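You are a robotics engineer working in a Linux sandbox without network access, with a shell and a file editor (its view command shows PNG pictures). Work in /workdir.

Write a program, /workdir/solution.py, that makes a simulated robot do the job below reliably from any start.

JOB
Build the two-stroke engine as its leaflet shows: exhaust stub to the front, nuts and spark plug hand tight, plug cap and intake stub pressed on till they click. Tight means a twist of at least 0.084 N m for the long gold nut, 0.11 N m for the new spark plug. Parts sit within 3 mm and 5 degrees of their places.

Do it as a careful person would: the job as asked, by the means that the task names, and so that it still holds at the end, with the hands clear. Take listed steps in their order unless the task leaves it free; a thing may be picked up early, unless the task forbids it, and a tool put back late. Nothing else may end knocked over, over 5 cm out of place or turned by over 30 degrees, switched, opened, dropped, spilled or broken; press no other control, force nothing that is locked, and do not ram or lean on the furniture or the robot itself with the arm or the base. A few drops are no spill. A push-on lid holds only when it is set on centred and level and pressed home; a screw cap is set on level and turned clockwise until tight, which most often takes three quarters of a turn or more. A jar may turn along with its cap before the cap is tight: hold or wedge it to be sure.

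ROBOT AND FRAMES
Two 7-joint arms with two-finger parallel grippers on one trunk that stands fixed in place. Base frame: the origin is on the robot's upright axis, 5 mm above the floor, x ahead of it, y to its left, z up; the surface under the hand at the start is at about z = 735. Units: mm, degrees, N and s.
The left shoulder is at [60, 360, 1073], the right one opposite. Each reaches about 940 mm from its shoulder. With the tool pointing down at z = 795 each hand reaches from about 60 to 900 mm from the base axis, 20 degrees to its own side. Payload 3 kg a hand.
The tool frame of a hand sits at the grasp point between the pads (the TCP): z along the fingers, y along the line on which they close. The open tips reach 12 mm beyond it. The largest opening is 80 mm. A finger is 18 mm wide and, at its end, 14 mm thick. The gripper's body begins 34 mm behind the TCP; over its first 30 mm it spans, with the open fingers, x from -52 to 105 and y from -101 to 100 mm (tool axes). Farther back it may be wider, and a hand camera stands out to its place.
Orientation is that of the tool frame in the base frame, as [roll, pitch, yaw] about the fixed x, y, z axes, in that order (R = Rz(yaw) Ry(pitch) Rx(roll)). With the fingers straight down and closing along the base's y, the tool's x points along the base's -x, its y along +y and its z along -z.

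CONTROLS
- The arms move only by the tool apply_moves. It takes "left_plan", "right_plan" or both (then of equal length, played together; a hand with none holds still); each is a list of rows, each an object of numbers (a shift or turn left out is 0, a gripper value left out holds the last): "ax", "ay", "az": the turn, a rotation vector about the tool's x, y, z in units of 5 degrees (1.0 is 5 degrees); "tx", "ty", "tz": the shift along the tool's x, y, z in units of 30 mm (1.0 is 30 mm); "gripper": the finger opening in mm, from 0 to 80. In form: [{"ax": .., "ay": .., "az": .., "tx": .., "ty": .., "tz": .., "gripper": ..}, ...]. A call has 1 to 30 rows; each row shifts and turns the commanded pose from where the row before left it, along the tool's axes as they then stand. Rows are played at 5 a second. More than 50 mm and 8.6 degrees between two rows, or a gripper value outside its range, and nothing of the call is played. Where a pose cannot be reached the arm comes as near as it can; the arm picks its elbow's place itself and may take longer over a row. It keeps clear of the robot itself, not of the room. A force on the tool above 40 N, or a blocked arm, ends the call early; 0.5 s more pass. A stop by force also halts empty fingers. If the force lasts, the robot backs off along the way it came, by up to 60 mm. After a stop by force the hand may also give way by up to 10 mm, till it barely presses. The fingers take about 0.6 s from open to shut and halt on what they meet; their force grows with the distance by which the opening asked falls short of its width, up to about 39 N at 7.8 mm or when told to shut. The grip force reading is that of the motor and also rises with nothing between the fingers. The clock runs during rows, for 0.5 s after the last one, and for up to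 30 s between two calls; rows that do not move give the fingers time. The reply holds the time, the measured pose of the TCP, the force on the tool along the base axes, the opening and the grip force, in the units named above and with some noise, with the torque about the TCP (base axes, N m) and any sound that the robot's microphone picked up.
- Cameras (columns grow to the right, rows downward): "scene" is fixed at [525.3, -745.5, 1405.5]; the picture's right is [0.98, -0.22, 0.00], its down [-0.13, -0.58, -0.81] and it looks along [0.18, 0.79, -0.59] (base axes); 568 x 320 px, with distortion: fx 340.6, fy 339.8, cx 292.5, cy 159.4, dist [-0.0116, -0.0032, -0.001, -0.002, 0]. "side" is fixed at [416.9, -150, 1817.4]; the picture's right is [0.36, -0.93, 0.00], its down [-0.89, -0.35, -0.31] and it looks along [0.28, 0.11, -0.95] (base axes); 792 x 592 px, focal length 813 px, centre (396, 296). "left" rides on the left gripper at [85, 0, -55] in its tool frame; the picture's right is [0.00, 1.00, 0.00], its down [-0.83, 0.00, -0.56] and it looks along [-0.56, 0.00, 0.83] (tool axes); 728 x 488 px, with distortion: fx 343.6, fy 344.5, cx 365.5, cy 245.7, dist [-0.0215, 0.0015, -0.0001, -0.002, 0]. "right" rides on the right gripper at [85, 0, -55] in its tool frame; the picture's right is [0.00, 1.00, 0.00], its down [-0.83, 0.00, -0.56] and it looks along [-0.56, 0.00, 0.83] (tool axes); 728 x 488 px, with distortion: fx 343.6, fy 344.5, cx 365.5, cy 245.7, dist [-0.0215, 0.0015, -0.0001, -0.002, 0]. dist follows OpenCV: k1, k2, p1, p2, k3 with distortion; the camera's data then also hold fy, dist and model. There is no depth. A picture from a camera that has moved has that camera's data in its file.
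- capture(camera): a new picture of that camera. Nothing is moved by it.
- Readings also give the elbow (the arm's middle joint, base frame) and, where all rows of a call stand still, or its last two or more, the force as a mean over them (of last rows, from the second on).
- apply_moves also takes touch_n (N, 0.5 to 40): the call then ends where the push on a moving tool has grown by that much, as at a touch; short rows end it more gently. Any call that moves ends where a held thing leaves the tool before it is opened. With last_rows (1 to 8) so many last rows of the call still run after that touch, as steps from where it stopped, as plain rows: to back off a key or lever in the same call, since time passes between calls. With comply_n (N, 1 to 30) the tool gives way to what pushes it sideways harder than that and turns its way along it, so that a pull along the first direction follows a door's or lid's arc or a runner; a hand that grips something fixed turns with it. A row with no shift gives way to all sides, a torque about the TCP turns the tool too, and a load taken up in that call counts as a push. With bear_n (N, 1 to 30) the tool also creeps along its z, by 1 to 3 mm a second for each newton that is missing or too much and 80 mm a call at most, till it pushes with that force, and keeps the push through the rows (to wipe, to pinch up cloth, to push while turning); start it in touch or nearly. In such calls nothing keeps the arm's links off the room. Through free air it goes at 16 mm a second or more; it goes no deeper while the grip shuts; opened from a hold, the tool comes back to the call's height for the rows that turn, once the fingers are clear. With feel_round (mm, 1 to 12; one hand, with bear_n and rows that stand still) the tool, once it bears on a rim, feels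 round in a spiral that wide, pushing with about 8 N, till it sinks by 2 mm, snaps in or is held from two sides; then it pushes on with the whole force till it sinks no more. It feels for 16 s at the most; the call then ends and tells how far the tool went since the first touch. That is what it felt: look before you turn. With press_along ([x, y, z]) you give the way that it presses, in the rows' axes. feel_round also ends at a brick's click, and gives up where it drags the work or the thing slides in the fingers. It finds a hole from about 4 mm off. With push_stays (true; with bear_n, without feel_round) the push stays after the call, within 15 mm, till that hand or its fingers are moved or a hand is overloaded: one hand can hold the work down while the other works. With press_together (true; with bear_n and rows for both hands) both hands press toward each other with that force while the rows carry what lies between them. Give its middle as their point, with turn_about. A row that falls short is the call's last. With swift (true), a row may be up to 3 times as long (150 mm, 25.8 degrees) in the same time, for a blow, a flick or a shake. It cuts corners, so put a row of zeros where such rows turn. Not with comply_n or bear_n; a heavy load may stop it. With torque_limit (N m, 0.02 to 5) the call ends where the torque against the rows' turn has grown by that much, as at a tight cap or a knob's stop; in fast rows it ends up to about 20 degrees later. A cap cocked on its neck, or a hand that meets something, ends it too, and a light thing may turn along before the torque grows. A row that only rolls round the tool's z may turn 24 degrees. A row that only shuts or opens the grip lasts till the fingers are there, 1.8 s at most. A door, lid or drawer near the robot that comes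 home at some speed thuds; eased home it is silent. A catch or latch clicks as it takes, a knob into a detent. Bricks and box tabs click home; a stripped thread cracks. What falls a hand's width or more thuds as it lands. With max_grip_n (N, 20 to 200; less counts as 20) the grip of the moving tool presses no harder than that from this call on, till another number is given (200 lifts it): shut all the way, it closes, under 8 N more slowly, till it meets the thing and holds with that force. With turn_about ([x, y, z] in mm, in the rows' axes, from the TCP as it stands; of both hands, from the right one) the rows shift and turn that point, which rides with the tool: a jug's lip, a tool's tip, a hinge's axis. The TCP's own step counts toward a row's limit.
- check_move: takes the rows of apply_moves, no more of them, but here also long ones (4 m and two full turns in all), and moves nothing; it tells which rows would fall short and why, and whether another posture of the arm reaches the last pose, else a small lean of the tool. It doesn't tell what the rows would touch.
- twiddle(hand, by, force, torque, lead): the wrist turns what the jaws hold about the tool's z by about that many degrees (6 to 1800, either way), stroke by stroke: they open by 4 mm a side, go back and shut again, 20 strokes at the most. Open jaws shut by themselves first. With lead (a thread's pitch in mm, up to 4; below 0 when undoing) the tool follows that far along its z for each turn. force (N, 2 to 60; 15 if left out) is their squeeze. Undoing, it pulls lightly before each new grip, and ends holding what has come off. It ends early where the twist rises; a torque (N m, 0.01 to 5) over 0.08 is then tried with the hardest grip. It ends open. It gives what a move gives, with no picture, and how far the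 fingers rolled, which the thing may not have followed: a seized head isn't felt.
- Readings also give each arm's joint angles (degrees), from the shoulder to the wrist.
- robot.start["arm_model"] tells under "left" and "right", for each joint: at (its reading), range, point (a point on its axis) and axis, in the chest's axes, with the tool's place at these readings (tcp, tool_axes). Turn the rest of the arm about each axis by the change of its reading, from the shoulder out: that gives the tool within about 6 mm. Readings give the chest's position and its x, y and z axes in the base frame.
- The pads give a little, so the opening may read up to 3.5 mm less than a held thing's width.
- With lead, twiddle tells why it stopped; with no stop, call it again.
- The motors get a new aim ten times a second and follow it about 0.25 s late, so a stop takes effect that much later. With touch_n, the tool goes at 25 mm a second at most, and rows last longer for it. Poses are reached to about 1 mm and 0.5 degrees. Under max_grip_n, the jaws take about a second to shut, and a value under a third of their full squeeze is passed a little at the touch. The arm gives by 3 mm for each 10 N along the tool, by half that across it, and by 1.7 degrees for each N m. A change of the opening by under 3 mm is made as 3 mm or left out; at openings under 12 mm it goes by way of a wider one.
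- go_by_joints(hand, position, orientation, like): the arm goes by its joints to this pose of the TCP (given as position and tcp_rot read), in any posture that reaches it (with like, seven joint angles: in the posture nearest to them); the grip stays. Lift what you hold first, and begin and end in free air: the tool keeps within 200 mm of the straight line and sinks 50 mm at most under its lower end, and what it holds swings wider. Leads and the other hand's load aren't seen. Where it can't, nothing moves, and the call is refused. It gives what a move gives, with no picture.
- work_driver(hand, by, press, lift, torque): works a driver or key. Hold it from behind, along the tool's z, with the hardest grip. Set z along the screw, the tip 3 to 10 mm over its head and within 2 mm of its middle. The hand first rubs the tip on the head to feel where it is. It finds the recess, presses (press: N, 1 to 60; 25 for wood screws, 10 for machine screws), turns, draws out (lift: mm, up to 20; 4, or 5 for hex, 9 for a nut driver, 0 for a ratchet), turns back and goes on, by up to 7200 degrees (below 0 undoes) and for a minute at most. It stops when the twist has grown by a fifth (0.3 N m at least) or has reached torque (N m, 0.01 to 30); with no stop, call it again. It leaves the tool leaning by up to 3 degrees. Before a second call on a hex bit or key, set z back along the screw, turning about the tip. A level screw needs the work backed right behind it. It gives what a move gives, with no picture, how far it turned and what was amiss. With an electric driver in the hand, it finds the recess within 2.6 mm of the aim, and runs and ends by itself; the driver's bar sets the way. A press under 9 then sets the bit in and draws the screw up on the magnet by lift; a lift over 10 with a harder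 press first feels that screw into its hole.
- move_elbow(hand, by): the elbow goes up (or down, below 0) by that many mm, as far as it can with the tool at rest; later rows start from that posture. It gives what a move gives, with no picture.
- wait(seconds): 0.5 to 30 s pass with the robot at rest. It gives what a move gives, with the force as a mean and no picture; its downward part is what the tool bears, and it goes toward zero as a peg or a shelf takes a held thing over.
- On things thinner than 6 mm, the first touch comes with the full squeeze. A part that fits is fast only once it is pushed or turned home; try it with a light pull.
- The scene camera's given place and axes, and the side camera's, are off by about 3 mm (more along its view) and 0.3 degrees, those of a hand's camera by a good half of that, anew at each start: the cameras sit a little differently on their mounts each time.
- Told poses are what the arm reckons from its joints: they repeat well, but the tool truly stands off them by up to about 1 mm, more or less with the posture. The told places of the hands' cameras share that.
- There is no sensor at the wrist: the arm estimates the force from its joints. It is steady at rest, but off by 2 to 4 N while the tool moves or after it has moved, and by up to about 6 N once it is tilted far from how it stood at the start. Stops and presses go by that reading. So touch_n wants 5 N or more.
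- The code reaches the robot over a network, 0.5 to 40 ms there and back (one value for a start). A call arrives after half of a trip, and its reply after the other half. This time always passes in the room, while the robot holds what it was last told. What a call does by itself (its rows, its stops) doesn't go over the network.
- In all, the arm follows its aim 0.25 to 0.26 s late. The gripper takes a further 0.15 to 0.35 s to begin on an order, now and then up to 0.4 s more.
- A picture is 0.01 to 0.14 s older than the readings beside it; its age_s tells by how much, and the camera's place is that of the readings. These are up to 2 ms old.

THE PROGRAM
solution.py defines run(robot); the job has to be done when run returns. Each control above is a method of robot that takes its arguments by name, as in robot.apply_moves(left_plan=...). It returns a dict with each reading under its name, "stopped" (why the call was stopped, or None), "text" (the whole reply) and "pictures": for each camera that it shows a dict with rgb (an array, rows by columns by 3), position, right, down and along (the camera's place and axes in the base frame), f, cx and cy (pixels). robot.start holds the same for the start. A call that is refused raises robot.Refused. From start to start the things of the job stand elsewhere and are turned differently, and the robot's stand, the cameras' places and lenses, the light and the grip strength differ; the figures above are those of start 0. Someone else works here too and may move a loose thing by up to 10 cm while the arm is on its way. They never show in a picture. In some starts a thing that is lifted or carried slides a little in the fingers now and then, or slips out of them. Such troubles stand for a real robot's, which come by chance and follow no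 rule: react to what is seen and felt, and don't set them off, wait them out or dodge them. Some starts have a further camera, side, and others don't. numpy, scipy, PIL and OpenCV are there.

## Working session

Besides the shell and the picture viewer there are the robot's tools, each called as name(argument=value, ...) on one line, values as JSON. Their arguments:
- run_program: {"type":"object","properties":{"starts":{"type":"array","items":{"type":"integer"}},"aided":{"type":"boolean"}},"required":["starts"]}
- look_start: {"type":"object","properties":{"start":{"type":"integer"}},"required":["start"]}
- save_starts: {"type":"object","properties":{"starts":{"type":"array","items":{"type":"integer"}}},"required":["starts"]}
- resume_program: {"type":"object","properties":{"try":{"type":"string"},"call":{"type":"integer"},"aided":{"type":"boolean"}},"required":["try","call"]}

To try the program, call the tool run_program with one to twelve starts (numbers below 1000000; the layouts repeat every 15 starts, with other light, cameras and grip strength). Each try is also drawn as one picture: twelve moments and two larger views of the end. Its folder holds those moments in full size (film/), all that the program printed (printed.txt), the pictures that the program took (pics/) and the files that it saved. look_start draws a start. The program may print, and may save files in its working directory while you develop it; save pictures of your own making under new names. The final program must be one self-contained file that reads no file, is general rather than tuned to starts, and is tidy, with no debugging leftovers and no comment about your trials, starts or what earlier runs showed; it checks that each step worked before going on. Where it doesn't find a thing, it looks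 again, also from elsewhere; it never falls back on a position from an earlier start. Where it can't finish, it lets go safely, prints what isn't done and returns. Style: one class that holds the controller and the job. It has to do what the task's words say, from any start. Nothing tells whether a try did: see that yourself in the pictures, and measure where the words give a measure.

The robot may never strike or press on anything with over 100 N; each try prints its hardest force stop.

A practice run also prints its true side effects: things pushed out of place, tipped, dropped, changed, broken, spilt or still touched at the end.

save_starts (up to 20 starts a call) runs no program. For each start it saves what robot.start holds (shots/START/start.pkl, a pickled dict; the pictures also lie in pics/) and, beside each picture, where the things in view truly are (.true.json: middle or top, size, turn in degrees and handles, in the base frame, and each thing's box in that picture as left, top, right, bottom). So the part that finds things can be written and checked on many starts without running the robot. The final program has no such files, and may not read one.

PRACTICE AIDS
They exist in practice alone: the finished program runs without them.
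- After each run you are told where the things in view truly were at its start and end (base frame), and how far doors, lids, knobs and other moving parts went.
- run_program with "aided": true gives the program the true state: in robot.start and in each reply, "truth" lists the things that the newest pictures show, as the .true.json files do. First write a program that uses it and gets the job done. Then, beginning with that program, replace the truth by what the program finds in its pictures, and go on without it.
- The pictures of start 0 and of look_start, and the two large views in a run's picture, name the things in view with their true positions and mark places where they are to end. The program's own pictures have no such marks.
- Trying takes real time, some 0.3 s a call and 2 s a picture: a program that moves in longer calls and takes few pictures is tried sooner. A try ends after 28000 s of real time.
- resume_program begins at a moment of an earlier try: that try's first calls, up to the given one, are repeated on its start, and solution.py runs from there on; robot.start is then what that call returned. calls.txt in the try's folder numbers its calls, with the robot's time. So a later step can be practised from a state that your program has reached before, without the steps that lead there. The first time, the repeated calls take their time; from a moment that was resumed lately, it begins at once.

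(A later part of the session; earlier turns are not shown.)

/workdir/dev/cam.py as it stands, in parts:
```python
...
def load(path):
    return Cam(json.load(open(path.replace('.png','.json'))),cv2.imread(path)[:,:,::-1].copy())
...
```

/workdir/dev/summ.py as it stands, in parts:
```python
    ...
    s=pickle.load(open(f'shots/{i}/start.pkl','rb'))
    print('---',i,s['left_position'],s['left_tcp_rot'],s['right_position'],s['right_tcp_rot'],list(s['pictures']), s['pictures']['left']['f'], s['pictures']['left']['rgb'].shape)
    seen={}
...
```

```bash
cd /workdir; mkdir -p src; cat > src/10_geometry.py <<'E'
# ---------------------------------------------------------------- geometry

UP = np.array([0.0, 0.0, 1.0])


def pose(x=0.0, y=0.0, z=0.0, yaw=0.0):
    """A 4x4 frame at a place, turned about the vertical by yaw degrees."""
    c, s = np.cos(np.radians(yaw)), np.sin(np.radians(yaw))
    return np.array([[c, -s, 0, x], [s, c, 0, y], [0, 0, 1, z], [0, 0, 0, 1.0]])


def twist(shift=(0, 0, 0), turn=(0, 0, 0)):
    """A 4x4 frame from a shift and a rotation vector in degrees."""
    frame = np.eye(4)
    frame[:3, :3] = cv2.Rodrigues(np.radians(np.asarray(turn, float)))[0]
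    frame[:3, 3] = shift
    return frame


def inverse(frame):
    back = np.eye(4)
    back[:3, :3] = frame[:3, :3].T
    back[:3, 3] = -frame[:3, :3].T @ frame[:3, 3]
    return back


def carry(frame, points):
    return np.asarray(points, float) @ frame[:3, :3].T + frame[:3, 3]


def shifted(frame, shift):
    return twist(shift) @ frame


def raised(frame, height):
    return shifted(frame, UP * height)


def rotvec(frame):
    return Rotation.from_matrix(frame[:3, :3]).as_rotvec(degrees=True)


def yaw_of(frame):
    return np.degrees(np.arctan2(frame[1, 0], frame[0, 0]))


def tilt_of(frame):
    return np.degrees(np.arccos(np.clip(frame[2, 2], -1, 1)))


def wrap(angle, period=360.0):
    return (angle + period / 2) % period - period / 2


def unit(vectors):
    return vectors / np.maximum(norm(vectors, axis=-1, keepdims=True), 1e-9)


def between(start, end, share):
    """The frame that lies a share of the way from start to end."""
    frame = start @ twist(turn=rotvec(inverse(start) @ end) * share)
    frame[:3, 3] = start[:3, 3] + (end[:3, 3] - start[:3, 3]) * share
    return frame


# ------------------------------------------------------------------ shapes
# A shape is a set of upright convex prisms (a core polygon grown by a radius)
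# and of the edges that a camera can see on them.


def rect(half_x, half_y, x=0.0, y=0.0):
    return [(x + half_x, y - half_y), (x + half_x, y + half_y),
            (x - half_x, y + half_y), (x - half_x, y - half_y)]


def hexagon(flats):
    angles = np.radians(30 + 60 * np.arange(6))
    return flats / np.sqrt(3) * np.c_[np.cos(angles), np.sin(angles)]


def prism(core, radius, low, high, edges="ts", solid=True):
    """edges names what shows: t(op outline), b(ottom outline), s(ides)."""
    return Record(core=np.array(core, float).reshape(-1, 2), radius=radius,
                  low=low, high=high, edges=edges, solid=solid)


def hole(core, radius, height):
    return prism(core, radius, height, height, "t", solid=False)


def spread(length, step, least=1):
    count = max(least, int(length / step + 0.613))
    return (np.arange(count) + 0.5) / count


def corner_arcs(core):
    """For each corner of a core, the range of directions that it faces."""
    if len(core) == 1:
        return [(0.0, 2 * np.pi)]
    sides = np.roll(core, -1, 0) - core
    facing = np.arctan2(-sides[:, 0], sides[:, 1])
    return [(facing[i - 1], (facing[i] - facing[i - 1]) % (2 * np.pi)) for i in range(len(core))]


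def outline(part, step):
    """Points round a prism, with their outward normals."""
    points, angles = [], []
    for i, (first, sweep) in enumerate(corner_arcs(part.core)):
        corner, following = part.core[i], part.core[(i + 1) % len(part.core)]
        if part.radius > 0:
            shares = spread(part.radius * sweep, step, int(sweep * 2.6))
            points.append(np.tile(corner, (len(shares), 1)))
            angles.append(first + sweep * shares)
        if len(part.core) > 1:
            shares = spread(norm(following - corner), step)
            points.append(corner + shares[:, None] * (following - corner))
            angles.append(np.full(len(shares), first + sweep))
    angles = np.concatenate(angles)
    normals = np.c_[np.cos(angles), np.sin(angles)]
    return np.vstack(points) + part.radius * normals, normals


def faces(part):
    """The planes (normal, offset) that bound a prism, its round sides cut into facets."""
    angles = np.concatenate([first + sweep * np.linspace(0, 1, 2 + int(sweep * 2 * (part.radius > 0)))[1:]
                             for first, sweep in corner_arcs(part.core)])
    normals = np.c_[np.cos(angles), np.sin(angles)]
    offsets = (normals @ part.core.T).max(1) + 0.97 * part.radius
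    return np.vstack([np.c_[normals, np.zeros(len(normals)), offsets],
                      [0, 0, 1, part.high], [0, 0, -1, -part.low]])


def shape(parts, step, **facts):
    points, tangents = [np.zeros((0, 3))], [np.zeros((0, 3))]
    for part in parts:
        rim, normals = outline(part, step)
        for letter, height in (("t", part.high), ("b", part.low)):
            if letter in part.edges:
                points.append(np.c_[rim, np.full(len(rim), height)])
                tangents.append(np.c_[-normals[:, 1], normals[:, 0], np.zeros(len(rim))])
    return Record(parts=parts, step=step, points=np.vstack(points), tangents=np.vstack(tangents),
                  solids=[faces(part) for part in parts if part.solid], **facts)


def edges_from(model, eye):
    """A shape's edge points and tangents, with the upright outlines seen from an eye."""
    points, tangents = [model.points], [model.tangents]
    for part in model.parts:
        if "s" not in part.edges:
            continue
        heights = part.low + (part.high - part.low) * spread(part.high - part.low, model.step)
        for corner, (first, sweep) in zip(part.core, corner_arcs(part.core)):
            feet = [corner]
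            if part.radius > 0:
                to_eye = eye[:2] - corner
                aside = np.arccos(min(1.0, part.radius / max(norm(to_eye), 1e-6)))
                angles = np.arctan2(to_eye[1], to_eye[0]) + np.array([aside, -aside])
                feet = [corner + part.radius * np.array([np.cos(a), np.sin(a)])
                        for a in angles if aside > 0 and (a - first) % (2 * np.pi) <= sweep]
            for foot in feet:
                points.append(np.c_[np.tile(foot, (len(heights), 1)), heights])
                tangents.append(np.tile(UP, (len(heights), 1)))
    return np.vstack(points), np.vstack(tangents)


def hidden_by(solids, points, eye, grow=-0.12):
    """Which points have one of the solids between them and the eye."""
    hidden = np.zeros(len(points), bool)
    for planes in solids:
        room = planes[:, 3] + grow - points @ planes[:, :3].T
        rate = (eye - points) @ planes[:, :3].T
        rate[np.abs(rate) < 1e-9] = 1e-9
        enter = np.where(rate < 0, room / rate, 0).max(1)
        leave = np.where(rate > 0, room / rate, 1).min(1)
        hidden |= np.maximum(enter, 0) < np.minimum(leave, 1)
    return hidden


def clearance(solids, points):
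    """Roughly how far the nearest of the points stays outside the solids."""
    return min((points @ planes[:, :3].T - planes[:, 3]).max(1).min() for planes in solids)


E
cat > src/30_vision.py <<'E'
# ------------------------------------------------------------------ vision


def make_view(picture, mount, tool=None, gap=None):
    """A picture with its camera. mount is the correction of the camera's told place, shared by its views."""
    told = np.eye(4)
    u, _, vt = np.linalg.svd(np.array([picture["right"], picture["down"], picture["along"]], float).T)
    told[:3, :3], told[:3, 3] = u @ vt, picture["position"]
    return Record(rgb=np.asarray(picture["rgb"], np.uint8), told=told, mount=mount, tool=tool, gap=gap,
                  focal=np.array([picture["f"], picture.get("fy", picture["f"])], float),
                  centre=np.array([picture["cx"], picture["cy"]], float) - 0.5,
                  dist=np.array(picture.get("dist", np.zeros(5)), float), blockers=[])


def camera_of(view):
    return view.told @ view.mount.frame


def to_pixels(view, seen):
    """Pixels of points that are given in the camera's frame."""
    depth = np.maximum(seen[..., 2], 1.0)
    x, y = np.clip(seen[..., 0] / depth, -1.8, 1.8), np.clip(seen[..., 1] / depth, -1.8, 1.8)
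    k1, k2, p1, p2, k3 = view.dist
    r2 = x * x + y * y
    radial = 1 + r2 * (k1 + r2 * (k2 + r2 * k3))
    bent = np.stack([x * radial + 2 * p1 * x * y + p2 * (r2 + 2 * x * x),
                     y * radial + p1 * (r2 + 2 * y * y) + 2 * p2 * x * y], -1)
    return bent * view.focal + view.centre


def project(view, points):
    return to_pixels(view, carry(inverse(camera_of(view)), points))


def in_picture(view, pixels, border=3):
    rows, columns = view.rgb.shape[:2]
    return ((pixels > border) & (pixels < np.array([columns, rows]) - 1 - border)).all(-1)


def sample(image, pixels):
    pixels = pixels.astype(np.float32)
    return cv2.remap(image, pixels[..., 0], pixels[..., 1], cv2.INTER_LINEAR, borderMode=cv2.BORDER_REPLICATE)


def blocked(view, points, but=None):
    """Which points lie behind the fingers or behind a thing that stood there when the picture was taken."""
    hidden = np.zeros(len(points), bool)
    eye = camera_of(view)[:3, 3]
    for owner, solids, frame, grow in view.blockers:
        if but is None or owner is not but:
            back = inverse(frame)
            hidden |= hidden_by(solids, carry(back, points), carry(back, eye), grow)
    return hidden


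def frame_in(view, thing):
    """Where a thing was in the room for a view; a held thing's frame is kept relative to the tool."""
    return view.tool @ thing.frame if thing.held else thing.frame


def visible_edges(view, thing):
    """The thing's edge points that show in a view, with their pixels and the picture's edge normals."""
    frame = frame_in(view, thing)
    to_camera = inverse(camera_of(view)) @ frame
    eye = inverse(to_camera)[:3, 3]
    points, tangents = edges_from(thing.model, eye)
    pixels = to_pixels(view, carry(to_camera, points))
    keep = in_picture(view, pixels) & (np.abs((unit(points - eye) * tangents).sum(1)) < 0.97)
    keep[keep] = ~hidden_by(thing.model.solids, points[keep], eye)
    keep[keep] = ~blocked(view, carry(frame, points[keep]), but=thing.model)
    points, pixels = points[keep], pixels[keep]
    along = unit(to_pixels(view, carry(to_camera, points + 0.05 * tangents[keep])) - pixels)
    return points, pixels, np.c_[-along[:, 1], along[:, 0]]


def find_edges(view, thing, reach):
    """For each visible edge point, the three strongest picture edges within reach pixels across it."""
    points, pixels, normals = visible_edges(view, thing)
    if len(points) < 6:
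        return None
    steps = np.arange(-reach - 1.5, reach + 1.6, 0.5)
    across = pixels[:, None] + steps[:, None] * normals[:, None]
    along = np.c_[normals[:, 1], -normals[:, 0]][:, None]
    image = cv2.GaussianBlur(view.rgb.astype(np.float32), (0, 0), 0.6)
    profile = np.sqrt(sum(sample(image, across + k * along) for k in (-1.0, 0.0, 1.0)) / 3 + 30)
    slope = 24 * np.sqrt(((profile[:, 2:] - profile[:, :-2]) ** 2).mean(2))
    before, middle, after = slope[:, :-2], slope[:, 1:-1], slope[:, 2:]
    peaks = np.where((middle > before) & (middle >= after) & (middle > EDGE_FLOOR), middle, 0)
    peaks[peaks < 0.35 * maximum_filter1d(peaks, 11, axis=1)] = 0
    exact = steps[2:-2] + 0.25 * (after - before) / np.maximum(2 * middle - before - after, 1e-6)
    best = np.argsort(-peaks, 1)[:, :3]
    strength = np.take_along_axis(peaks, best, 1)
    offsets = np.where(strength > 0, np.take_along_axis(exact, best, 1), 1e3)
    return Record(view=view, thing=thing, points=points, pixels=pixels, normals=normals,
                  offsets=offsets, trust=strength / (strength + 2 * EDGE_FLOOR))


def edge_terms(match, scale):
    """Misses in pixels, their weights, and their derivatives by the thing's pose and by the camera's mount."""
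    to_camera = inverse(camera_of(match.view)) @ frame_in(match.view, match.thing)
    seen = carry(to_camera, match.points)
    moved = ((to_pixels(match.view, seen) - match.pixels) * match.normals).sum(1)
    misses = match.offsets - moved[:, None]
    weights = match.trust / (1 + (misses / scale) ** 2) ** 2
    rows, choice = np.arange(len(seen)), weights.argmax(1)
    pull = match.normals * match.view.focal / seen[:, 2:]
    pull = np.c_[pull, -(pull * seen[:, :2]).sum(1) / seen[:, 2]]
    local = pull @ to_camera[:3, :3]
    return (misses[rows, choice], weights[rows, choice],
            np.c_[local, np.radians(np.cross(match.points, local))],
            -np.c_[pull, np.radians(np.cross(seen, pull))])


def fit(things, views, reaches=(6, 3, 2), mounts=()):
    """Slide the things (and the given camera mounts) till their edges lie on the pictures' edges.

    Each is drawn toward its `expected` frame within its `slack` (mm and degrees, along its `axes`).
    Sets each thing's `score`: the share of its visible edges that was found.
    """
    unknowns = list(things) + list(mounts)
    column = {id(item): 6 * i for i, item in enumerate(unknowns)}
    matches = []
    for reach in reaches:
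        matches = [m for view in views for thing in things if (m := find_edges(view, thing, reach))]
        for scale in np.geomspace(reach * 0.8, max(0.8, reach * 0.3), 5):
            normal, right = np.zeros((6 * len(unknowns),) * 2), np.zeros(6 * len(unknowns))
            for match in matches:
                misses, weights, by_thing, by_mount = edge_terms(match, scale)
                slots = column[id(match.thing)] + np.arange(6)
                if id(match.view.mount) in column:
                    slots = np.r_[slots, column[id(match.view.mount)] + np.arange(6)]
                    by_thing = np.c_[by_thing, by_mount]
                weighted = by_thing.T * weights / PIXEL_NOISE ** 2
                normal[np.ix_(slots, slots)] += weighted @ by_thing
                right[slots] += weighted @ misses
            for item in unknowns:
                slots = column[id(item)] + np.arange(6)
                off = inverse(item.axes) @ inverse(item.expected) @ item.frame @ item.axes
                turn, lever = item.axes[:3, :3].T, np.cross(item.axes[:3, 3], np.eye(3))
                change = np.block([[turn, turn @ lever], [0 * turn, turn]]) / item.slack[:, None]
                normal[np.ix_(slots, slots)] += change.T @ change
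                right[slots] -= change.T @ (np.r_[off[:3, 3], rotvec(off)] / item.slack)
            steps = np.linalg.solve(normal, right).reshape(-1, 6)
            for item, step in zip(unknowns, steps):
                item.frame = item.frame @ twist(step[:3], step[3:])
    for thing in things:
        found = [np.abs(edge_terms(m, 0.8)[0]) < 0.8 for m in matches if m.thing is thing]
        thing.seen = sum(map(len, found))
        thing.score = np.concatenate(found).mean() if found else 0.0


def guess(model, frame, slack, held=False, axes=None):
    """A thing, or a camera mount, that is thought to be at a frame, give or take the slack."""
    return Record(model=model, frame=frame, expected=frame, slack=np.array(slack, float), held=held,
                  axes=np.eye(4) if axes is None else axes, score=0.0, seen=0)


E
cat > src/00_head.py <<'E'
"""Builds the two-stroke engine from its leaflet with two arms and their hand cameras."""

from types import SimpleNamespace as Record

import cv2
import numpy as np
from numpy.linalg import norm
from scipy.ndimage import maximum_filter1d
from scipy.spatial.transform import Rotation

EDGE_FLOOR = 2.5        # weakest edge that counts, in grey levels a pixel
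PIXEL_NOISE = 0.5

E
cat > dev/lib.py <<'E'
import glob,json,sys,os,pickle
_src=''.join(open(f).read() for f in sorted(glob.glob('/workdir/src/*.py')))
open('/tmp/_all.py','w').write(_src)
exec(compile(_src,'/tmp/_all.py','exec'))
np.set_printoptions(precision=2,suppress=True,linewidth=180)
CAM_IN_TOOL=np.array([[0,-0.828,-0.5607,85],[1,0,0,0],[0,-0.5607,0.828,-55],[0,0,0,1.]])
def new_mount(): return guess(None,np.eye(4),[2,2,3,.25,.25,.25])
def finger_solids(gap):
    out=[]
    for s in(1,-1):
        out+= [faces(prism(rect(9,7,0,s*(gap/2+7)),0,-7,12)),faces(prism(rect(10.5,9,0,s*(gap/2+15)),0,-20,-6)),faces(prism(rect(10.5,9,0,s*(gap/2+19)),0,-40,-20))]
    return out
def loadview(path,mounts,gap=80):
    p=json.load(open(path.replace('.png','.json')));p['rgb']=cv2.imread(path)[:,:,::-1].copy()
    key=(path.split('/pics')[0],path.split('_')[-1][:-4])
    v=make_view(p,mounts.setdefault(key,new_mount()),gap=gap);v.path=path
    if key[1] in('left','right'):
        v.tool=v.told@inverse(CAM_IN_TOOL); v.blockers.append(('fingers',finger_solids(gap),v.tool,3.))
    return v
def draw(view,things,sc=3,pad=25,reach=2,maxw=900):
    ms=[m for t in things if (m:=find_edges(view,t,reach))]
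    if not ms: return np.zeros((10,10,3),np.uint8)
    px=np.vstack([m.pixels for m in ms]);H,W=view.rgb.shape[:2]
    x0,y0=np.maximum(px.min(0)-pad,0).astype(int);x1,y1=np.minimum(px.max(0)+pad,[W,H]).astype(int)
    sc=min(sc,maxw/max(x1-x0,y1-y0))
    im=cv2.resize(view.rgb[y0:y1,x0:x1,::-1],None,fx=sc,fy=sc,interpolation=cv2.INTER_CUBIC)
    im=(255*(im/255.)**0.75).astype(np.uint8)
    for m in ms:
        ok=np.abs(edge_terms(m,0.8)[0])<0.8
        for p,o in zip(m.pixels,ok):
            cv2.circle(im,tuple(np.round((((p-[x0,y0]+.5)*sc-.5)*8)).astype(int)),9,(0,255,0) if o else (255,0,255),-1,cv2.LINE_AA,3)
    return im[::-1,::-1].copy()
def montage(name,ims,cols=3):
    rows=[]
    for k in range(0,len(ims),cols):
        r=ims[k:k+cols];H=max(m.shape[0] for m in r)
        rows.append(np.hstack([np.pad(m,((0,H-m.shape[0]),(0,4),(0,0))) for m in r]))
    W=max(r.shape[1] for r in rows)
    cv2.imwrite(f'/workdir/view/{name}.png',np.vstack([np.pad(r,((0,4),(0,W-r.shape[1]),(0,0))) for r in rows]))
def show(t): return f'{t.frame[:3,3]} yaw {yaw_of(t.frame):.2f} tilt {tilt_of(t.frame):.2f} score {t.score:.2f} n {t.seen}'
def fitdims(build,dims,free,thing,views,reaches=(3,2,2),mounts=(),others=()):
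    """joint refinement of the pose and of the free dimensions"""
    for reach in reaches:
      for it in range(3):
        thing.model=build(Record(**dims))
        fit([thing]+list(others),views,(reach,),mounts)
        n=len(free)+6;A=np.diag(np.r_[1/thing.slack**2,np.ones(len(free))*0.3]);b=np.zeros(n)
        alts=[build(Record(**{**dims,k:dims[k]+1e-4})) for k in free]
        for v in views:
            m=find_edges(v,thing,reach)
            if not m: continue
            miss,w,J,_=edge_terms(m,max(0.8,reach*0.4))
            eye=inverse(inverse(camera_of(v))@frame_in(v,thing))[:3,3]
            P=edges_from(thing.model,eye)[0]
            idx=np.argmin(((m.points[:,None]-P[None])**2).sum(2),1)
            D=[]
            for a in alts:
                Q=edges_from(a,eye)[0]
                D.append(((Q-P)[idx]*J[:,:3]).sum(1)/1e-4 if Q.shape==P.shape else 0*miss)
            J=np.c_[J,np.array(D).T];A+=(J.T*w*4)@J;b+=(J.T*w*4)@miss
        s=np.linalg.solve(A,b);thing.frame=thing.frame@twist(s[:3],s[3:6])
        for k,d in zip(free,s[6:]): dims[k]+=d
    thing.model=build(Record(**dims));fit([thing]+list(others),views,(2,),mounts)
    print({k:round(float(dims[k]),2) for k in free}); print(show(thing))
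E
cat > dev/m1.py <<'E'
from lib import *
M={}
V=[loadview(f,M) for f in sorted(glob.glob('/workdir/runs/00[23]_start0/pics/0*_[lr]*.png')) if int(os.path.basename(f)[:3])>=(28 if '002_s' in f else 41)]
def engine(d):
    S=[(a*d.s,b*d.s) for a in(-1,1) for b in(-1,1)]
    return shape([prism(rect(d.px,d.py,d.pc),0,0,8,'t'),
      prism(rect(d.dx-d.dr,d.dy-d.dr),d.dr,d.deck-6,d.deck,'t'),prism(rect(40,40),0,20,d.deck-6,''),prism(rect(18,58),0,28,66,''),
      prism(rect((d.bx-38)/2,d.by,(d.bx+38)/2),0,25,d.bz,'t'),hole(rect(d.kx,d.ky,d.kc),0,d.bz),
      prism((0,0),d.pr,d.deck+12,d.pz,'ts'),hole(S[0],d.cb,d.deck),hole(S[3],d.cb,d.deck),hole((0,0),d.hr,d.deck)]
      +[prism(s,d.sr,d.deck,d.sz-16,'s') for s in S]+[prism(s,d.tr,d.sz-16,d.sz,'ts') for s in S]+[prism(s,d.qr,d.sz,d.qz,'t') for s in S],3)
D=dict(s=28.,px=110,py=62,pc=25,dx=42,dy=42,dr=10,deck=88,bx=110,by=26,bz=67,kx=13.5,ky=11.5,kc=82,pr=20,pz=137,cb=6.5,hr=19,sr=3.6,tr=4,sz=192,qr=2.5,qz=194)
E_=guess(engine(Record(**D)),pose(670.3,42.5,736,-81.3),[9,9,9,.1,.1,5])
VE=[v for v in V if (m:=find_edges(v,E_,2)) and len(m.points)>330]
print(len(V),len(VE))
fit([E_],VE,(8,5,3),list(M.values()));print(show(E_))
fitdims(engine,D,list(D),E_,VE,(4,3,2),list(M.values()))
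for k,m in M.items(): print(k,m.frame[:3,3],rotvec(m.frame))
for v in VE:
    t=guess(E_.model,E_.frame,[9,9,9,.01,.01,5]);fit([t],[v],(2,2));print(v.path[14:],show(t))
montage('a',[draw(v,[E_],maxw=660) for v in VE[::3][:6]])
pickle.dump((M,D,E_.frame),open('/tmp/m1.pkl','wb'))
E
cd dev; time python3 m1.py
```

```text
31 16
[671.34  42.56 736.45] yaw -81.21 tilt 0.18 score 0.58 n 11876
{'s': 28.22, 'px': 109.9, 'py': 61.32, 'pc': 25.24, 'dx': 41.3, 'dy': 41.31, 'dr': 9.75, 'deck': 91.29, 'bx': 110.85, 'by': 26.26, 'bz': 69.14, 'kx': 13.86, 'ky': 11.83, 'kc': 82.64, 'pr': 19.93, 'pz': 138.24, 'cb': 6.12, 'hr': 19.69, 'sr': 3.18, 'tr': 3.43, 'sz': 195.35, 'qr': 2.79, 'qz': 196.49}
[671.57  43.1  735.08] yaw -81.09 tilt 0.07 score 0.83 n 11968
('/workdir/runs/002_start0', 'right') [ 0.54 -1.57  0.02] [ 0.19  0.04 -0.04]
('/workdir/runs/002_start0', 'left') [ 0.05  1.21 -1.04] [-0.07 -0.11 -0.19]
('/workdir/runs/003_start0', 'right') [ 1.66 -3.13 -0.31] [-0.37 -0.2  -0.06]
('/workdir/runs/003_start0', 'left') [-0.04  1.62 -0.96] [-0.02 -0.08 -0.2 ]
002_start0/pics/036_right.png [671.57  43.17 735.24] yaw -81.10 tilt 0.06 score 0.91 n 777
002_start0/pics/038_right.png [671.6   43.   735.09] yaw -81.10 tilt 0.06 score 0.92 n 550
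002_start0/pics/042_left.png [672.11  42.78 733.88] yaw -80.96 tilt 0.06 score 0.83 n 659
002_start0/pics/045_left.png [671.34  43.14 735.33] yaw -81.10 tilt 0.08 score 0.88 n 790
002_start0/pics/047_left.png [671.68  43.06 734.99] yaw -81.13 tilt 0.06 score 0.85 n 808
003_start0/pics/059_right.png [672.13  43.87 735.85] yaw -81.21 tilt 0.07 score 0.71 n 590
003_start0/pics/062_right.png [671.31  42.57 734.75] yaw -81.10 tilt 0.08 score 0.87 n 714
003_start0/pics/064_right.png [671.67  42.87 734.72] yaw -81.19 tilt 0.08 score 0.90 n 822
003_start0/pics/067_right.png [671.53  43.22 735.33] yaw -81.10 tilt 0.08 score 0.91 n 826
003_start0/pics/069_right.png [671.74  43.09 735.23] yaw -81.09 tilt 0.07 score 0.88 n 814
003_start0/pics/071_right.png [671.64  42.95 734.94] yaw -81.01 tilt 0.07 score 0.88 n 771
003_start0/pics/075_left.png [671.37  43.08 735.09] yaw -81.07 tilt 0.08 score 0.94 n 829
003_start0/pics/077_left.png [671.59  43.39 735.43] yaw -81.09 tilt 0.06 score 0.92 n 822
003_start0/pics/080_left.png [671.55  43.18 734.97] yaw -81.05 tilt 0.06 score 0.90 n 812
003_start0/pics/082_left.png [671.49  43.1  735.09] yaw -81.07 tilt 0.07 score 0.90 n 807
003_start0/pics/084_left.png [671.56  42.84 735.13] yaw -81.11 tilt 0.07 score 0.81 n 585
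real	0m8.955s
user	0m8.621s
sys	0m0.272s
```

View /workdir/view/a.png

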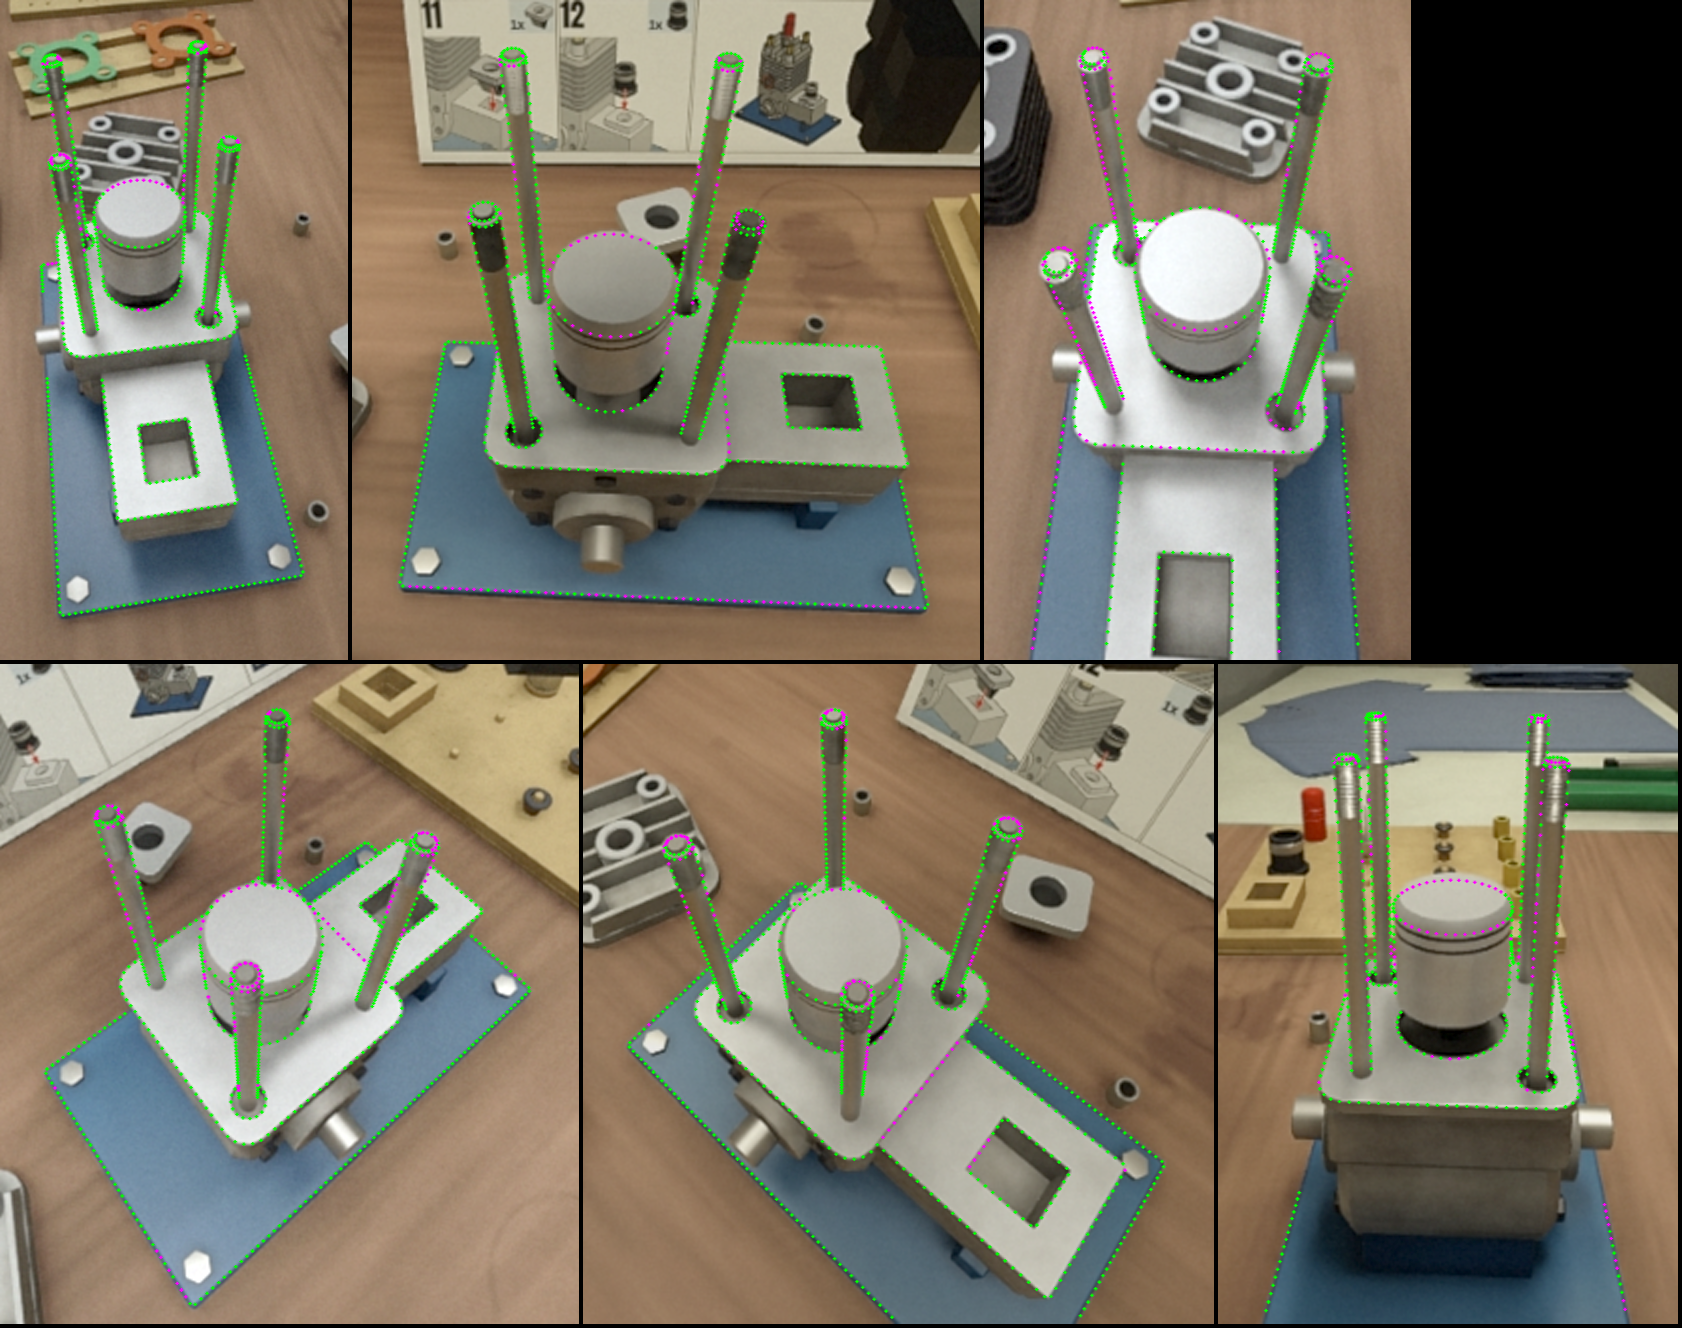

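```bash
cd /workdir/dev; cat > z.py <<'E'
from lib import *
M={}
def crop(r,n,P,w,sc):
    v=loadview(f'/workdir/runs/00{r}_start0/pics/{n}.png',M);c=project(v,np.array(P,float))
    m=cv2.getRectSubPix(v.rgb[:,:,::-1].copy(),(w,w),tuple(np.round(c)+.5));m=cv2.resize(m,(390,390),interpolation=cv2.INTER_CUBIC)
    return (255*(m/255.)**0.6).astype(np.uint8)[::-1,::-1]
montage('a',[crop(3,'043_right',[799,-265,780],130,3),crop(3,'047_right',[861,-300,772],120,3),crop(3,'043_right',[857,-229,768],80,3),crop(2,'032_right',[857,-229,768],90,3),crop(2,'028_right',[857,-229,768],70,3),
crop(3,'041_right',[804,37,752],90,3),crop(3,'052_right',[804,37,752],90,3),crop(3,'055_right',[804,37,760],110,3),crop(3,'049_right',[804,37,752],60,3),crop(3,'047_right',[804,37,752],60,3),
crop(3,'059_right',[515,138,766],130,3),crop(2,'047_left',[654,212,748],180,3),crop(3,'041_right',[730,-229,757],50,3),crop(2,'047_left',[648,10,922],70,3),crop(3,'052_right',[763,-50,743],50,3)],5)
E
python3 z.py
```

```text
(no output)
```

View /workdir/view/a.png

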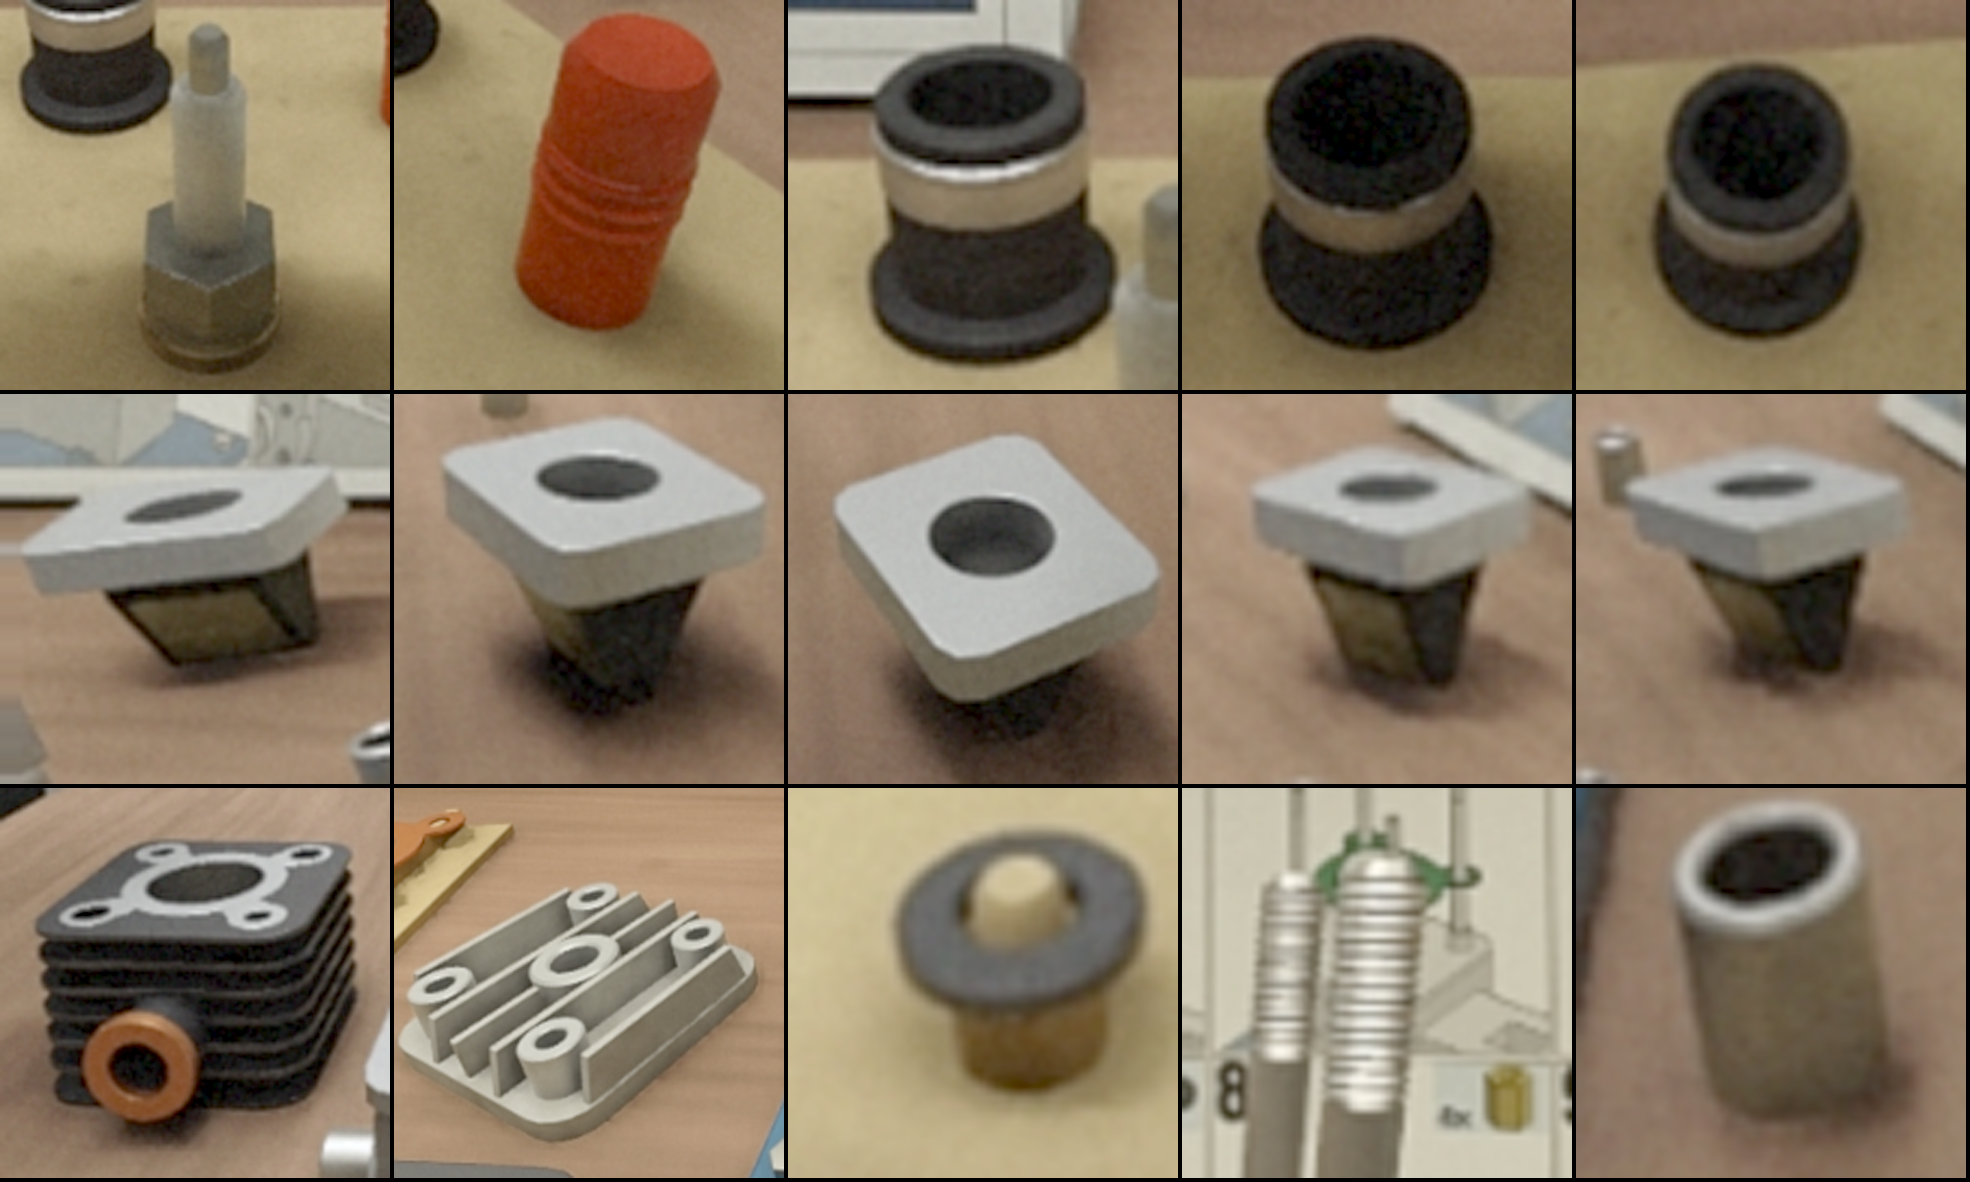

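```bash
cd /workdir/dev; cat > m2.py <<'E'
from lib import *
exec(open('m1.py').read().split("E_=guess")[0].split('\n',1)[1])
ML,MR=new_mount(),new_mount()
for v in V: v.mount=ML if 'left' in v.path else MR
_,D,F=pickle.load(open('/tmp/m1.pkl','rb'))
SL=[9,9,9,.1,.1,5]
def S4(s): return [(a*s,b*s) for a in(-1,1) for b in(-1,1)]
def barrel(d):
    S=S4(d.s)
    return shape([prism(rect(d.w-d.r,d.w-d.r),d.r,0,62,'t'),hole((0,0),d.bore,62),hole(S[0],d.big,62),hole(S[3],d.big,62),hole(S[1],d.sm,62),hole(S[2],d.sm,62),hole((0,0),d.ring,62)]+[hole(s,d.ear,62) for s in S],2)
def head(d):
    S=S4(d.s)
    return shape([prism(rect(d.w-d.r,d.w-d.r),d.r,0,d.t,'t'),prism((0,0),d.br,d.t,d.bz,'t'),hole((0,0),d.bh,d.bz)]+[prism(s,d.sr,d.t,d.sz,'t') for s in S]+[hole(s,d.sh,d.sz) for s in S]
     +[prism(rect(d.ft,d.l1,k*d.f1),0,d.t,d.fz,'t') for k in(-1,1)]+[prism(rect(d.ft,d.l2,k*d.f2),0,d.t,d.fz2,'t') for k in(-1,1)]+[prism(rect(d.ft,(d.l1-13)/2,0,k*(d.l1+13)/2),0,d.t,d.fz,'t') for k in(-1,1)],2)
def gasket(d):
    S=S4(d.s)
    return shape([prism((0,0),d.R,0,2,'t'),hole((0,0),d.r,2),hole(S[0],d.big,2),hole(S[3],d.big,2),hole(S[1],d.sm,2),hole(S[2],d.sm,2)]+[prism(s,e,0,2,'t') for s,e in zip(S,[d.eb,d.es,d.es,d.eb])],2)
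def reed(d): return shape([prism(rect(d.x-d.r,d.y-d.r),d.r,d.z,33,'tb'),hole((0,0),d.h,33)],1.5)
def dowel(d): return shape([prism((0,0),d.R,0,15,'tsb'),hole((0,0),d.r,15)],1)
def washer(d): return shape([prism((0,0),d.R,0,3,'tb'),hole((0,0),d.r,3),prism((0,0),d.pr,0,d.pz,'t'),prism((0,0),d.qr,-9,0,'s')],1)
def nut(d): return shape([prism(hexagon(d.f),0,0,18,'tsb'),hole((0,0),d.r,18)],1)
def plug(d): return shape([prism(hexagon(d.f),0,d.h0,d.h1,'ts'),prism((0,0),d.ir,d.h1,d.iz,'s'),prism((0,0),d.tr,d.iz,66,'ts'),prism((0,0),d.wr,d.w0,d.w0+2,'b')],1)
def cap(d): return shape([prism((0,0),d.R,0,d.h-3,'sb'),prism((0,0),d.r,d.h-3,d.h,'t')],1)
def stub(d): return shape([prism((0,0),d.R,0,d.t,'tb'),prism((0,0),d.r,d.t,d.h,'ts'),hole((0,0),d.i,d.h),prism((0,0),d.b,d.b0,d.b1,'tb')],1)
def board(d): return shape([prism(rect(d.x,d.y),0,0,14,'t'),prism(rect(d.nx,d.ny,d.cx,d.cy),0,14,d.nz,'ts'),hole(rect(d.kx,d.ky,d.cx,d.cy),0,d.nz)],4)
def rack(d): return shape([prism(rect(d.x,d.y),0,0,d.t,'t')]+[prism(rect(d.w,d.l,k*d.c),0,d.t,16,'t') for k in (-1,1)],4)
G=dict(s=28.2,R=32,r=21,big=6.3,sm=4.5,eb=11,es=10.5)
items=[('engine',engine,D,F),
('barrel',barrel,dict(s=28.2,w=45,r=15,bore=21,big=6.3,sm=4.5,ring=28.5,ear=9.3),pose(513.7,145.4,735,10)),
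('head',head,dict(s=28.2,w=43,r=14,t=8,br=13,bz=26,bh=7.5,sr=8.5,sh=4.5,sz=26,ft=1.2,l1=40,f1=14.5,l2=30,f2=43.8,fz=24,fz2=24),pose(654,212,735,-102)),
('green',gasket,dict(G),pose(594,343,751,-70)),('copper',gasket,dict(G,big=4.5),pose(698,380,751,-70)),
('reed',reed,dict(x=21,y=18,r=6,z=25,h=9),pose(804,37,735,-60)),
('dowel',dowel,dict(R=5.5,r=4),pose(763,-50,735,0)),('dowel',dowel,dict(R=5.5,r=4),pose(782,155,735,0)),
]+[('washer',washer,dict(R=8.5,r=4.3,pr=3,pz=7,qr=5.5),pose(x,y,758,0)) for x,y in[(719,-180),(730,-229),(740,-278),(751,-327)]]+[
('nut',nut,dict(f=13,r=4),pose(x,y,749,-78)) for x,y in[(668,-191),(679,-240),(689,-289),(700,-338)]]+[
('plug',plug,dict(f=21,h0=17,h1=28,ir=5.5,iz=57,tr=3,wr=11.5,w0=10),pose(799,-265,741.5,-78)),
('cap',cap,dict(R=11,r=9.5,h=46),pose(862,-300,749,0)),
('stub',stub,dict(R=18,t=4,r=14.5,h=33,i=10.5,b=15,b0=20,b1=28),pose(857,-228,749,0)),
('board',board,dict(x=105,y=120,nx=25,ny=22,cx=-75,cy=95,nz=29,kx=14,ky=12),pose(775,-246,735,-78)),
('rack',rack,dict(x=50,y=100,t=6,w=2.5,l=100,c=25),pose(646,361.5,735,-70))]
T=[guess(b(Record(**d)),f,SL if n not in('dowel','washer','cap','stub') else [9,9,9,.1,.1,.01]) for n,b,d,f in items]
for v in V:
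    for t in T[:3]: v.blockers.append((None,[],t.frame,1))
def near(t): 
    return [v for v in V if norm(camera_of(v)[:3,3]-t.frame[:3,3])<(330 if t is not T[0] else 420) and (m:=find_edges(v,t,2)) and len(m.points)>len(t.model.points)*.4]
for t in T: fit([t],near(t),(6,4,2))
fit(T[:18],V,(4,3,2),[ML,MR])
for m in(ML,MR): print(m.frame[:3,3],rotvec(m.frame))
# each view gets its own small correction
for v in V: v.mount=guess(None,v.mount.frame,[.5,.5,.5,.1,.1,.1])
fit(T[:18],V,(3,2),[v.mount for v in V])
for (n,b,d,f),t in zip(items,T):
    print('==',n,len(near(t)),f[:3,3]);fitdims(b,d,list(d),t,near(t),(4,3,2) if n in('board','rack','head','stub') else (2,2))
B=inverse(T[-2].frame)
for (n,*_),t in list(zip(items,T))[8:19]: print(n,carry(B,t.frame[:3,3]),end='; ')
print(carry(inverse(T[-1].frame),T[3].frame[:3,3]),carry(inverse(T[-1].frame),T[4].frame[:3,3]))
best=lambda t:min(near(t),key=lambda v:norm(camera_of(v)[:3,3]-t.frame[:3,3]))
montage('a',[draw(best(T[i]),[T[i]],sc=5,pad=10,maxw=380) for i in (1,2,3,5,6,9,13,16,17,18,19,20)],5)
E
time python3 m2.py
```

```text
[-0.17  0.98  0.34] [-0.05 -0.02 -0.23]
[ 1.34 -2.49  1.26] [-0.16 -0.12 -0.11]
== engine 17 [671.57  43.1  735.08]
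{'s': 28.21, 'px': 109.69, 'py': 61.33, 'pc': 25.38, 'dx': 41.25, 'dy': 41.3, 'dr': 9.66, 'deck': 91.26, 'bx': 110.81, 'by': 26.25, 'bz': 69.2, 'kx': 13.9, 'ky': 11.83, 'kc': 82.6, 'pr': 19.9, 'pz': 138.11, 'cb': 6.14, 'hr': 19.66, 'sr': 3.17, 'tr': 3.5, 'sz': 195.58, 'qr': 2.89, 'qz': 196.48}
[671.86  43.15 734.34] yaw -81.04 tilt 0.13 score 0.87 n 12404
== barrel 3 [513.7 145.4 735. ]
{'s': 28.36, 'w': 45.02, 'r': 16.87, 'bore': 20.62, 'big': 6.12, 'sm': 4.3, 'ring': 28.1, 'ear': 9.37}
[512.93 148.76 733.48] yaw 9.86 tilt 0.08 score 0.73 n 1271
== head 6 [654. 212. 735.]
{'s': 28.14, 'w': 43.17, 'r': 11.31, 't': 8.52, 'br': 13.54, 'bz': 25.19, 'bh': 7.41, 'sr': 8.71, 'sh': 4.24, 'sz': 25.71, 'ft': 1.48, 'l1': 39.79, 'f1': 14.55, 'l2': 28.18, 'f2': 42.75, 'fz': 23.64, 'fz2': 24.95}
[653.44 213.14 734.19] yaw -102.45 tilt 0.06 score 0.78 n 3797
== green 4 [594. 343. 751.]
{'s': 28.14, 'R': 32.21, 'r': 20.97, 'big': 6.15, 'sm': 4.34, 'eb': 10.53, 'es': 10.53}
[593.85 344.66 749.99] yaw -70.31 tilt 0.03 score 0.81 n 1394
== copper 4 [698. 380. 751.]
{'s': 28.12, 'R': 32.24, 'r': 20.93, 'big': 4.31, 'sm': 4.3, 'eb': 10.6, 'es': 10.59}
[698.  382.  749.9] yaw -70.30 tilt 0.04 score 0.76 n 1185
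== reed 4 [804.  37. 735.]
{'x': 21.1, 'y': 18.12, 'r': 6.3, 'z': 24.45, 'h': 9.06}
[804.65  36.77 734.28] yaw -59.98 tilt 0.17 score 0.97 n 657
== dowel 5 [763. -50. 735.]
{'R': 5.25, 'r': 3.68}
[763.41 -50.78 734.65] yaw 0.00 tilt 0.04 score 0.74 n 525
== dowel 3 [782. 155. 735.]
{'R': 5.25, 'r': 3.55}
[782.78 156.26 734.26] yaw -0.00 tilt 0.02 score 0.76 n 271
== washer 7 [ 719. -180.  758.]
{'R': 8.36, 'r': 4.39, 'pr': 3.03, 'pz': 6.39, 'qr': 5.08}
[ 719.42 -180.23  756.92] yaw -0.00 tilt 0.10 score 0.64 n 854
== washer 7 [ 730. -229.  758.]
{'R': 8.44, 'r': 4.45, 'pr': 2.76, 'pz': 6.97, 'qr': 5.2}
[ 729.83 -229.49  757.16] yaw 0.00 tilt 0.09 score 0.67 n 854
== washer 7 [ 740. -278.  758.]
{'R': 8.54, 'r': 4.45, 'pr': 2.73, 'pz': 6.79, 'qr': 5.2}
[ 740.24 -278.45  756.87] yaw -0.00 tilt 0.07 score 0.68 n 861
== washer 7 [ 751. -327.  758.]
{'R': 8.34, 'r': 4.47, 'pr': 2.97, 'pz': 6.7, 'qr': 5.08}
[ 750.61 -327.57  757.13] yaw 0.00 tilt 0.06 score 0.73 n 852
== nut 5 [ 668. -191.  749.]
{'f': 13.09, 'r': 3.49}
[ 668.38 -190.99  748.55] yaw -77.92 tilt 0.11 score 0.80 n 776
== nut 5 [ 679. -240.  749.]
{'f': 13.09, 'r': 3.58}
[ 678.77 -240.2   748.47] yaw -78.11 tilt 0.05 score 0.74 n 765
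== nut 5 [ 689. -289.  749.]
{'f': 13.13, 'r': 3.64}
[ 689.29 -289.35  748.53] yaw -79.04 tilt 0.05 score 0.77 n 769
== nut 4 [ 700. -338.  749.]
{'f': 13.1, 'r': 3.67}
[ 699.72 -338.44  748.39] yaw -78.69 tilt 0.02 score 0.88 n 673
== plug 7 [ 799.  -265.   741.5]
{'f': 20.81, 'h0': 16.73, 'h1': 28.52, 'ir': 5.64, 'iz': 57.97, 'tr': 2.94, 'wr': 12.0, 'w0': 10.19}
[ 799.22 -266.04  738.56] yaw -77.99 tilt 0.10 score 0.84 n 1701
== cap 7 [ 862. -300.  749.]
{'R': 10.29, 'r': 8.6, 'h': 45.25}
[ 863.06 -300.7   748.65] yaw -0.00 tilt 0.04 score 0.83 n 1192
== stub 6 [ 857. -228.  749.]
{'R': 16.91, 't': 3.11, 'r': 13.35, 'h': 32.21, 'i': 11.13, 'b': 13.63, 'b0': 18.97, 'b1': 27.96}
[ 857.74 -227.96  748.9 ] yaw -0.00 tilt 0.10 score 0.67 n 2641
== board 7 [ 775. -246.  735.]
{'x': 105.21, 'y': 120.33, 'nx': 24.05, 'ny': 22.81, 'cx': -76.07, 'cy': 95.16, 'nz': 30.48, 'kx': 17.52, 'ky': 11.75}
[ 774.19 -245.74  733.96] yaw -77.99 tilt 0.16 score 0.69 n 1669
== rack 4 [646.  361.5 735. ]
{'x': 50.15, 'y': 100.45, 't': 6.01, 'w': 2.86, 'l': 100.45, 'c': 25.12}
[645.87 363.36 733.93] yaw -70.28 tilt 0.14 score 0.61 n 1193
washer [-75.53 -39.97  22.73]; washer [-25.18 -40.04  23.08]; washer [ 24.87 -40.04  22.92]; washer [ 75.08 -40.11  23.29]; nut [-75.6  -92.13  14.28]; nut [-25.31 -92.19  14.32]; nut [ 24.96 -92.13  14.5 ]; nut [ 75.14 -92.14  14.48]; plug [25.05 20.26  4.69]; cap [72.2  75.48 14.96]; stub [-0.05 85.4  15.06]; [  0.01 -55.28  16.06] [ 0.   55.36 15.98]
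real	0m25.568s
user	0m23.582s
sys	0m2.126s
```

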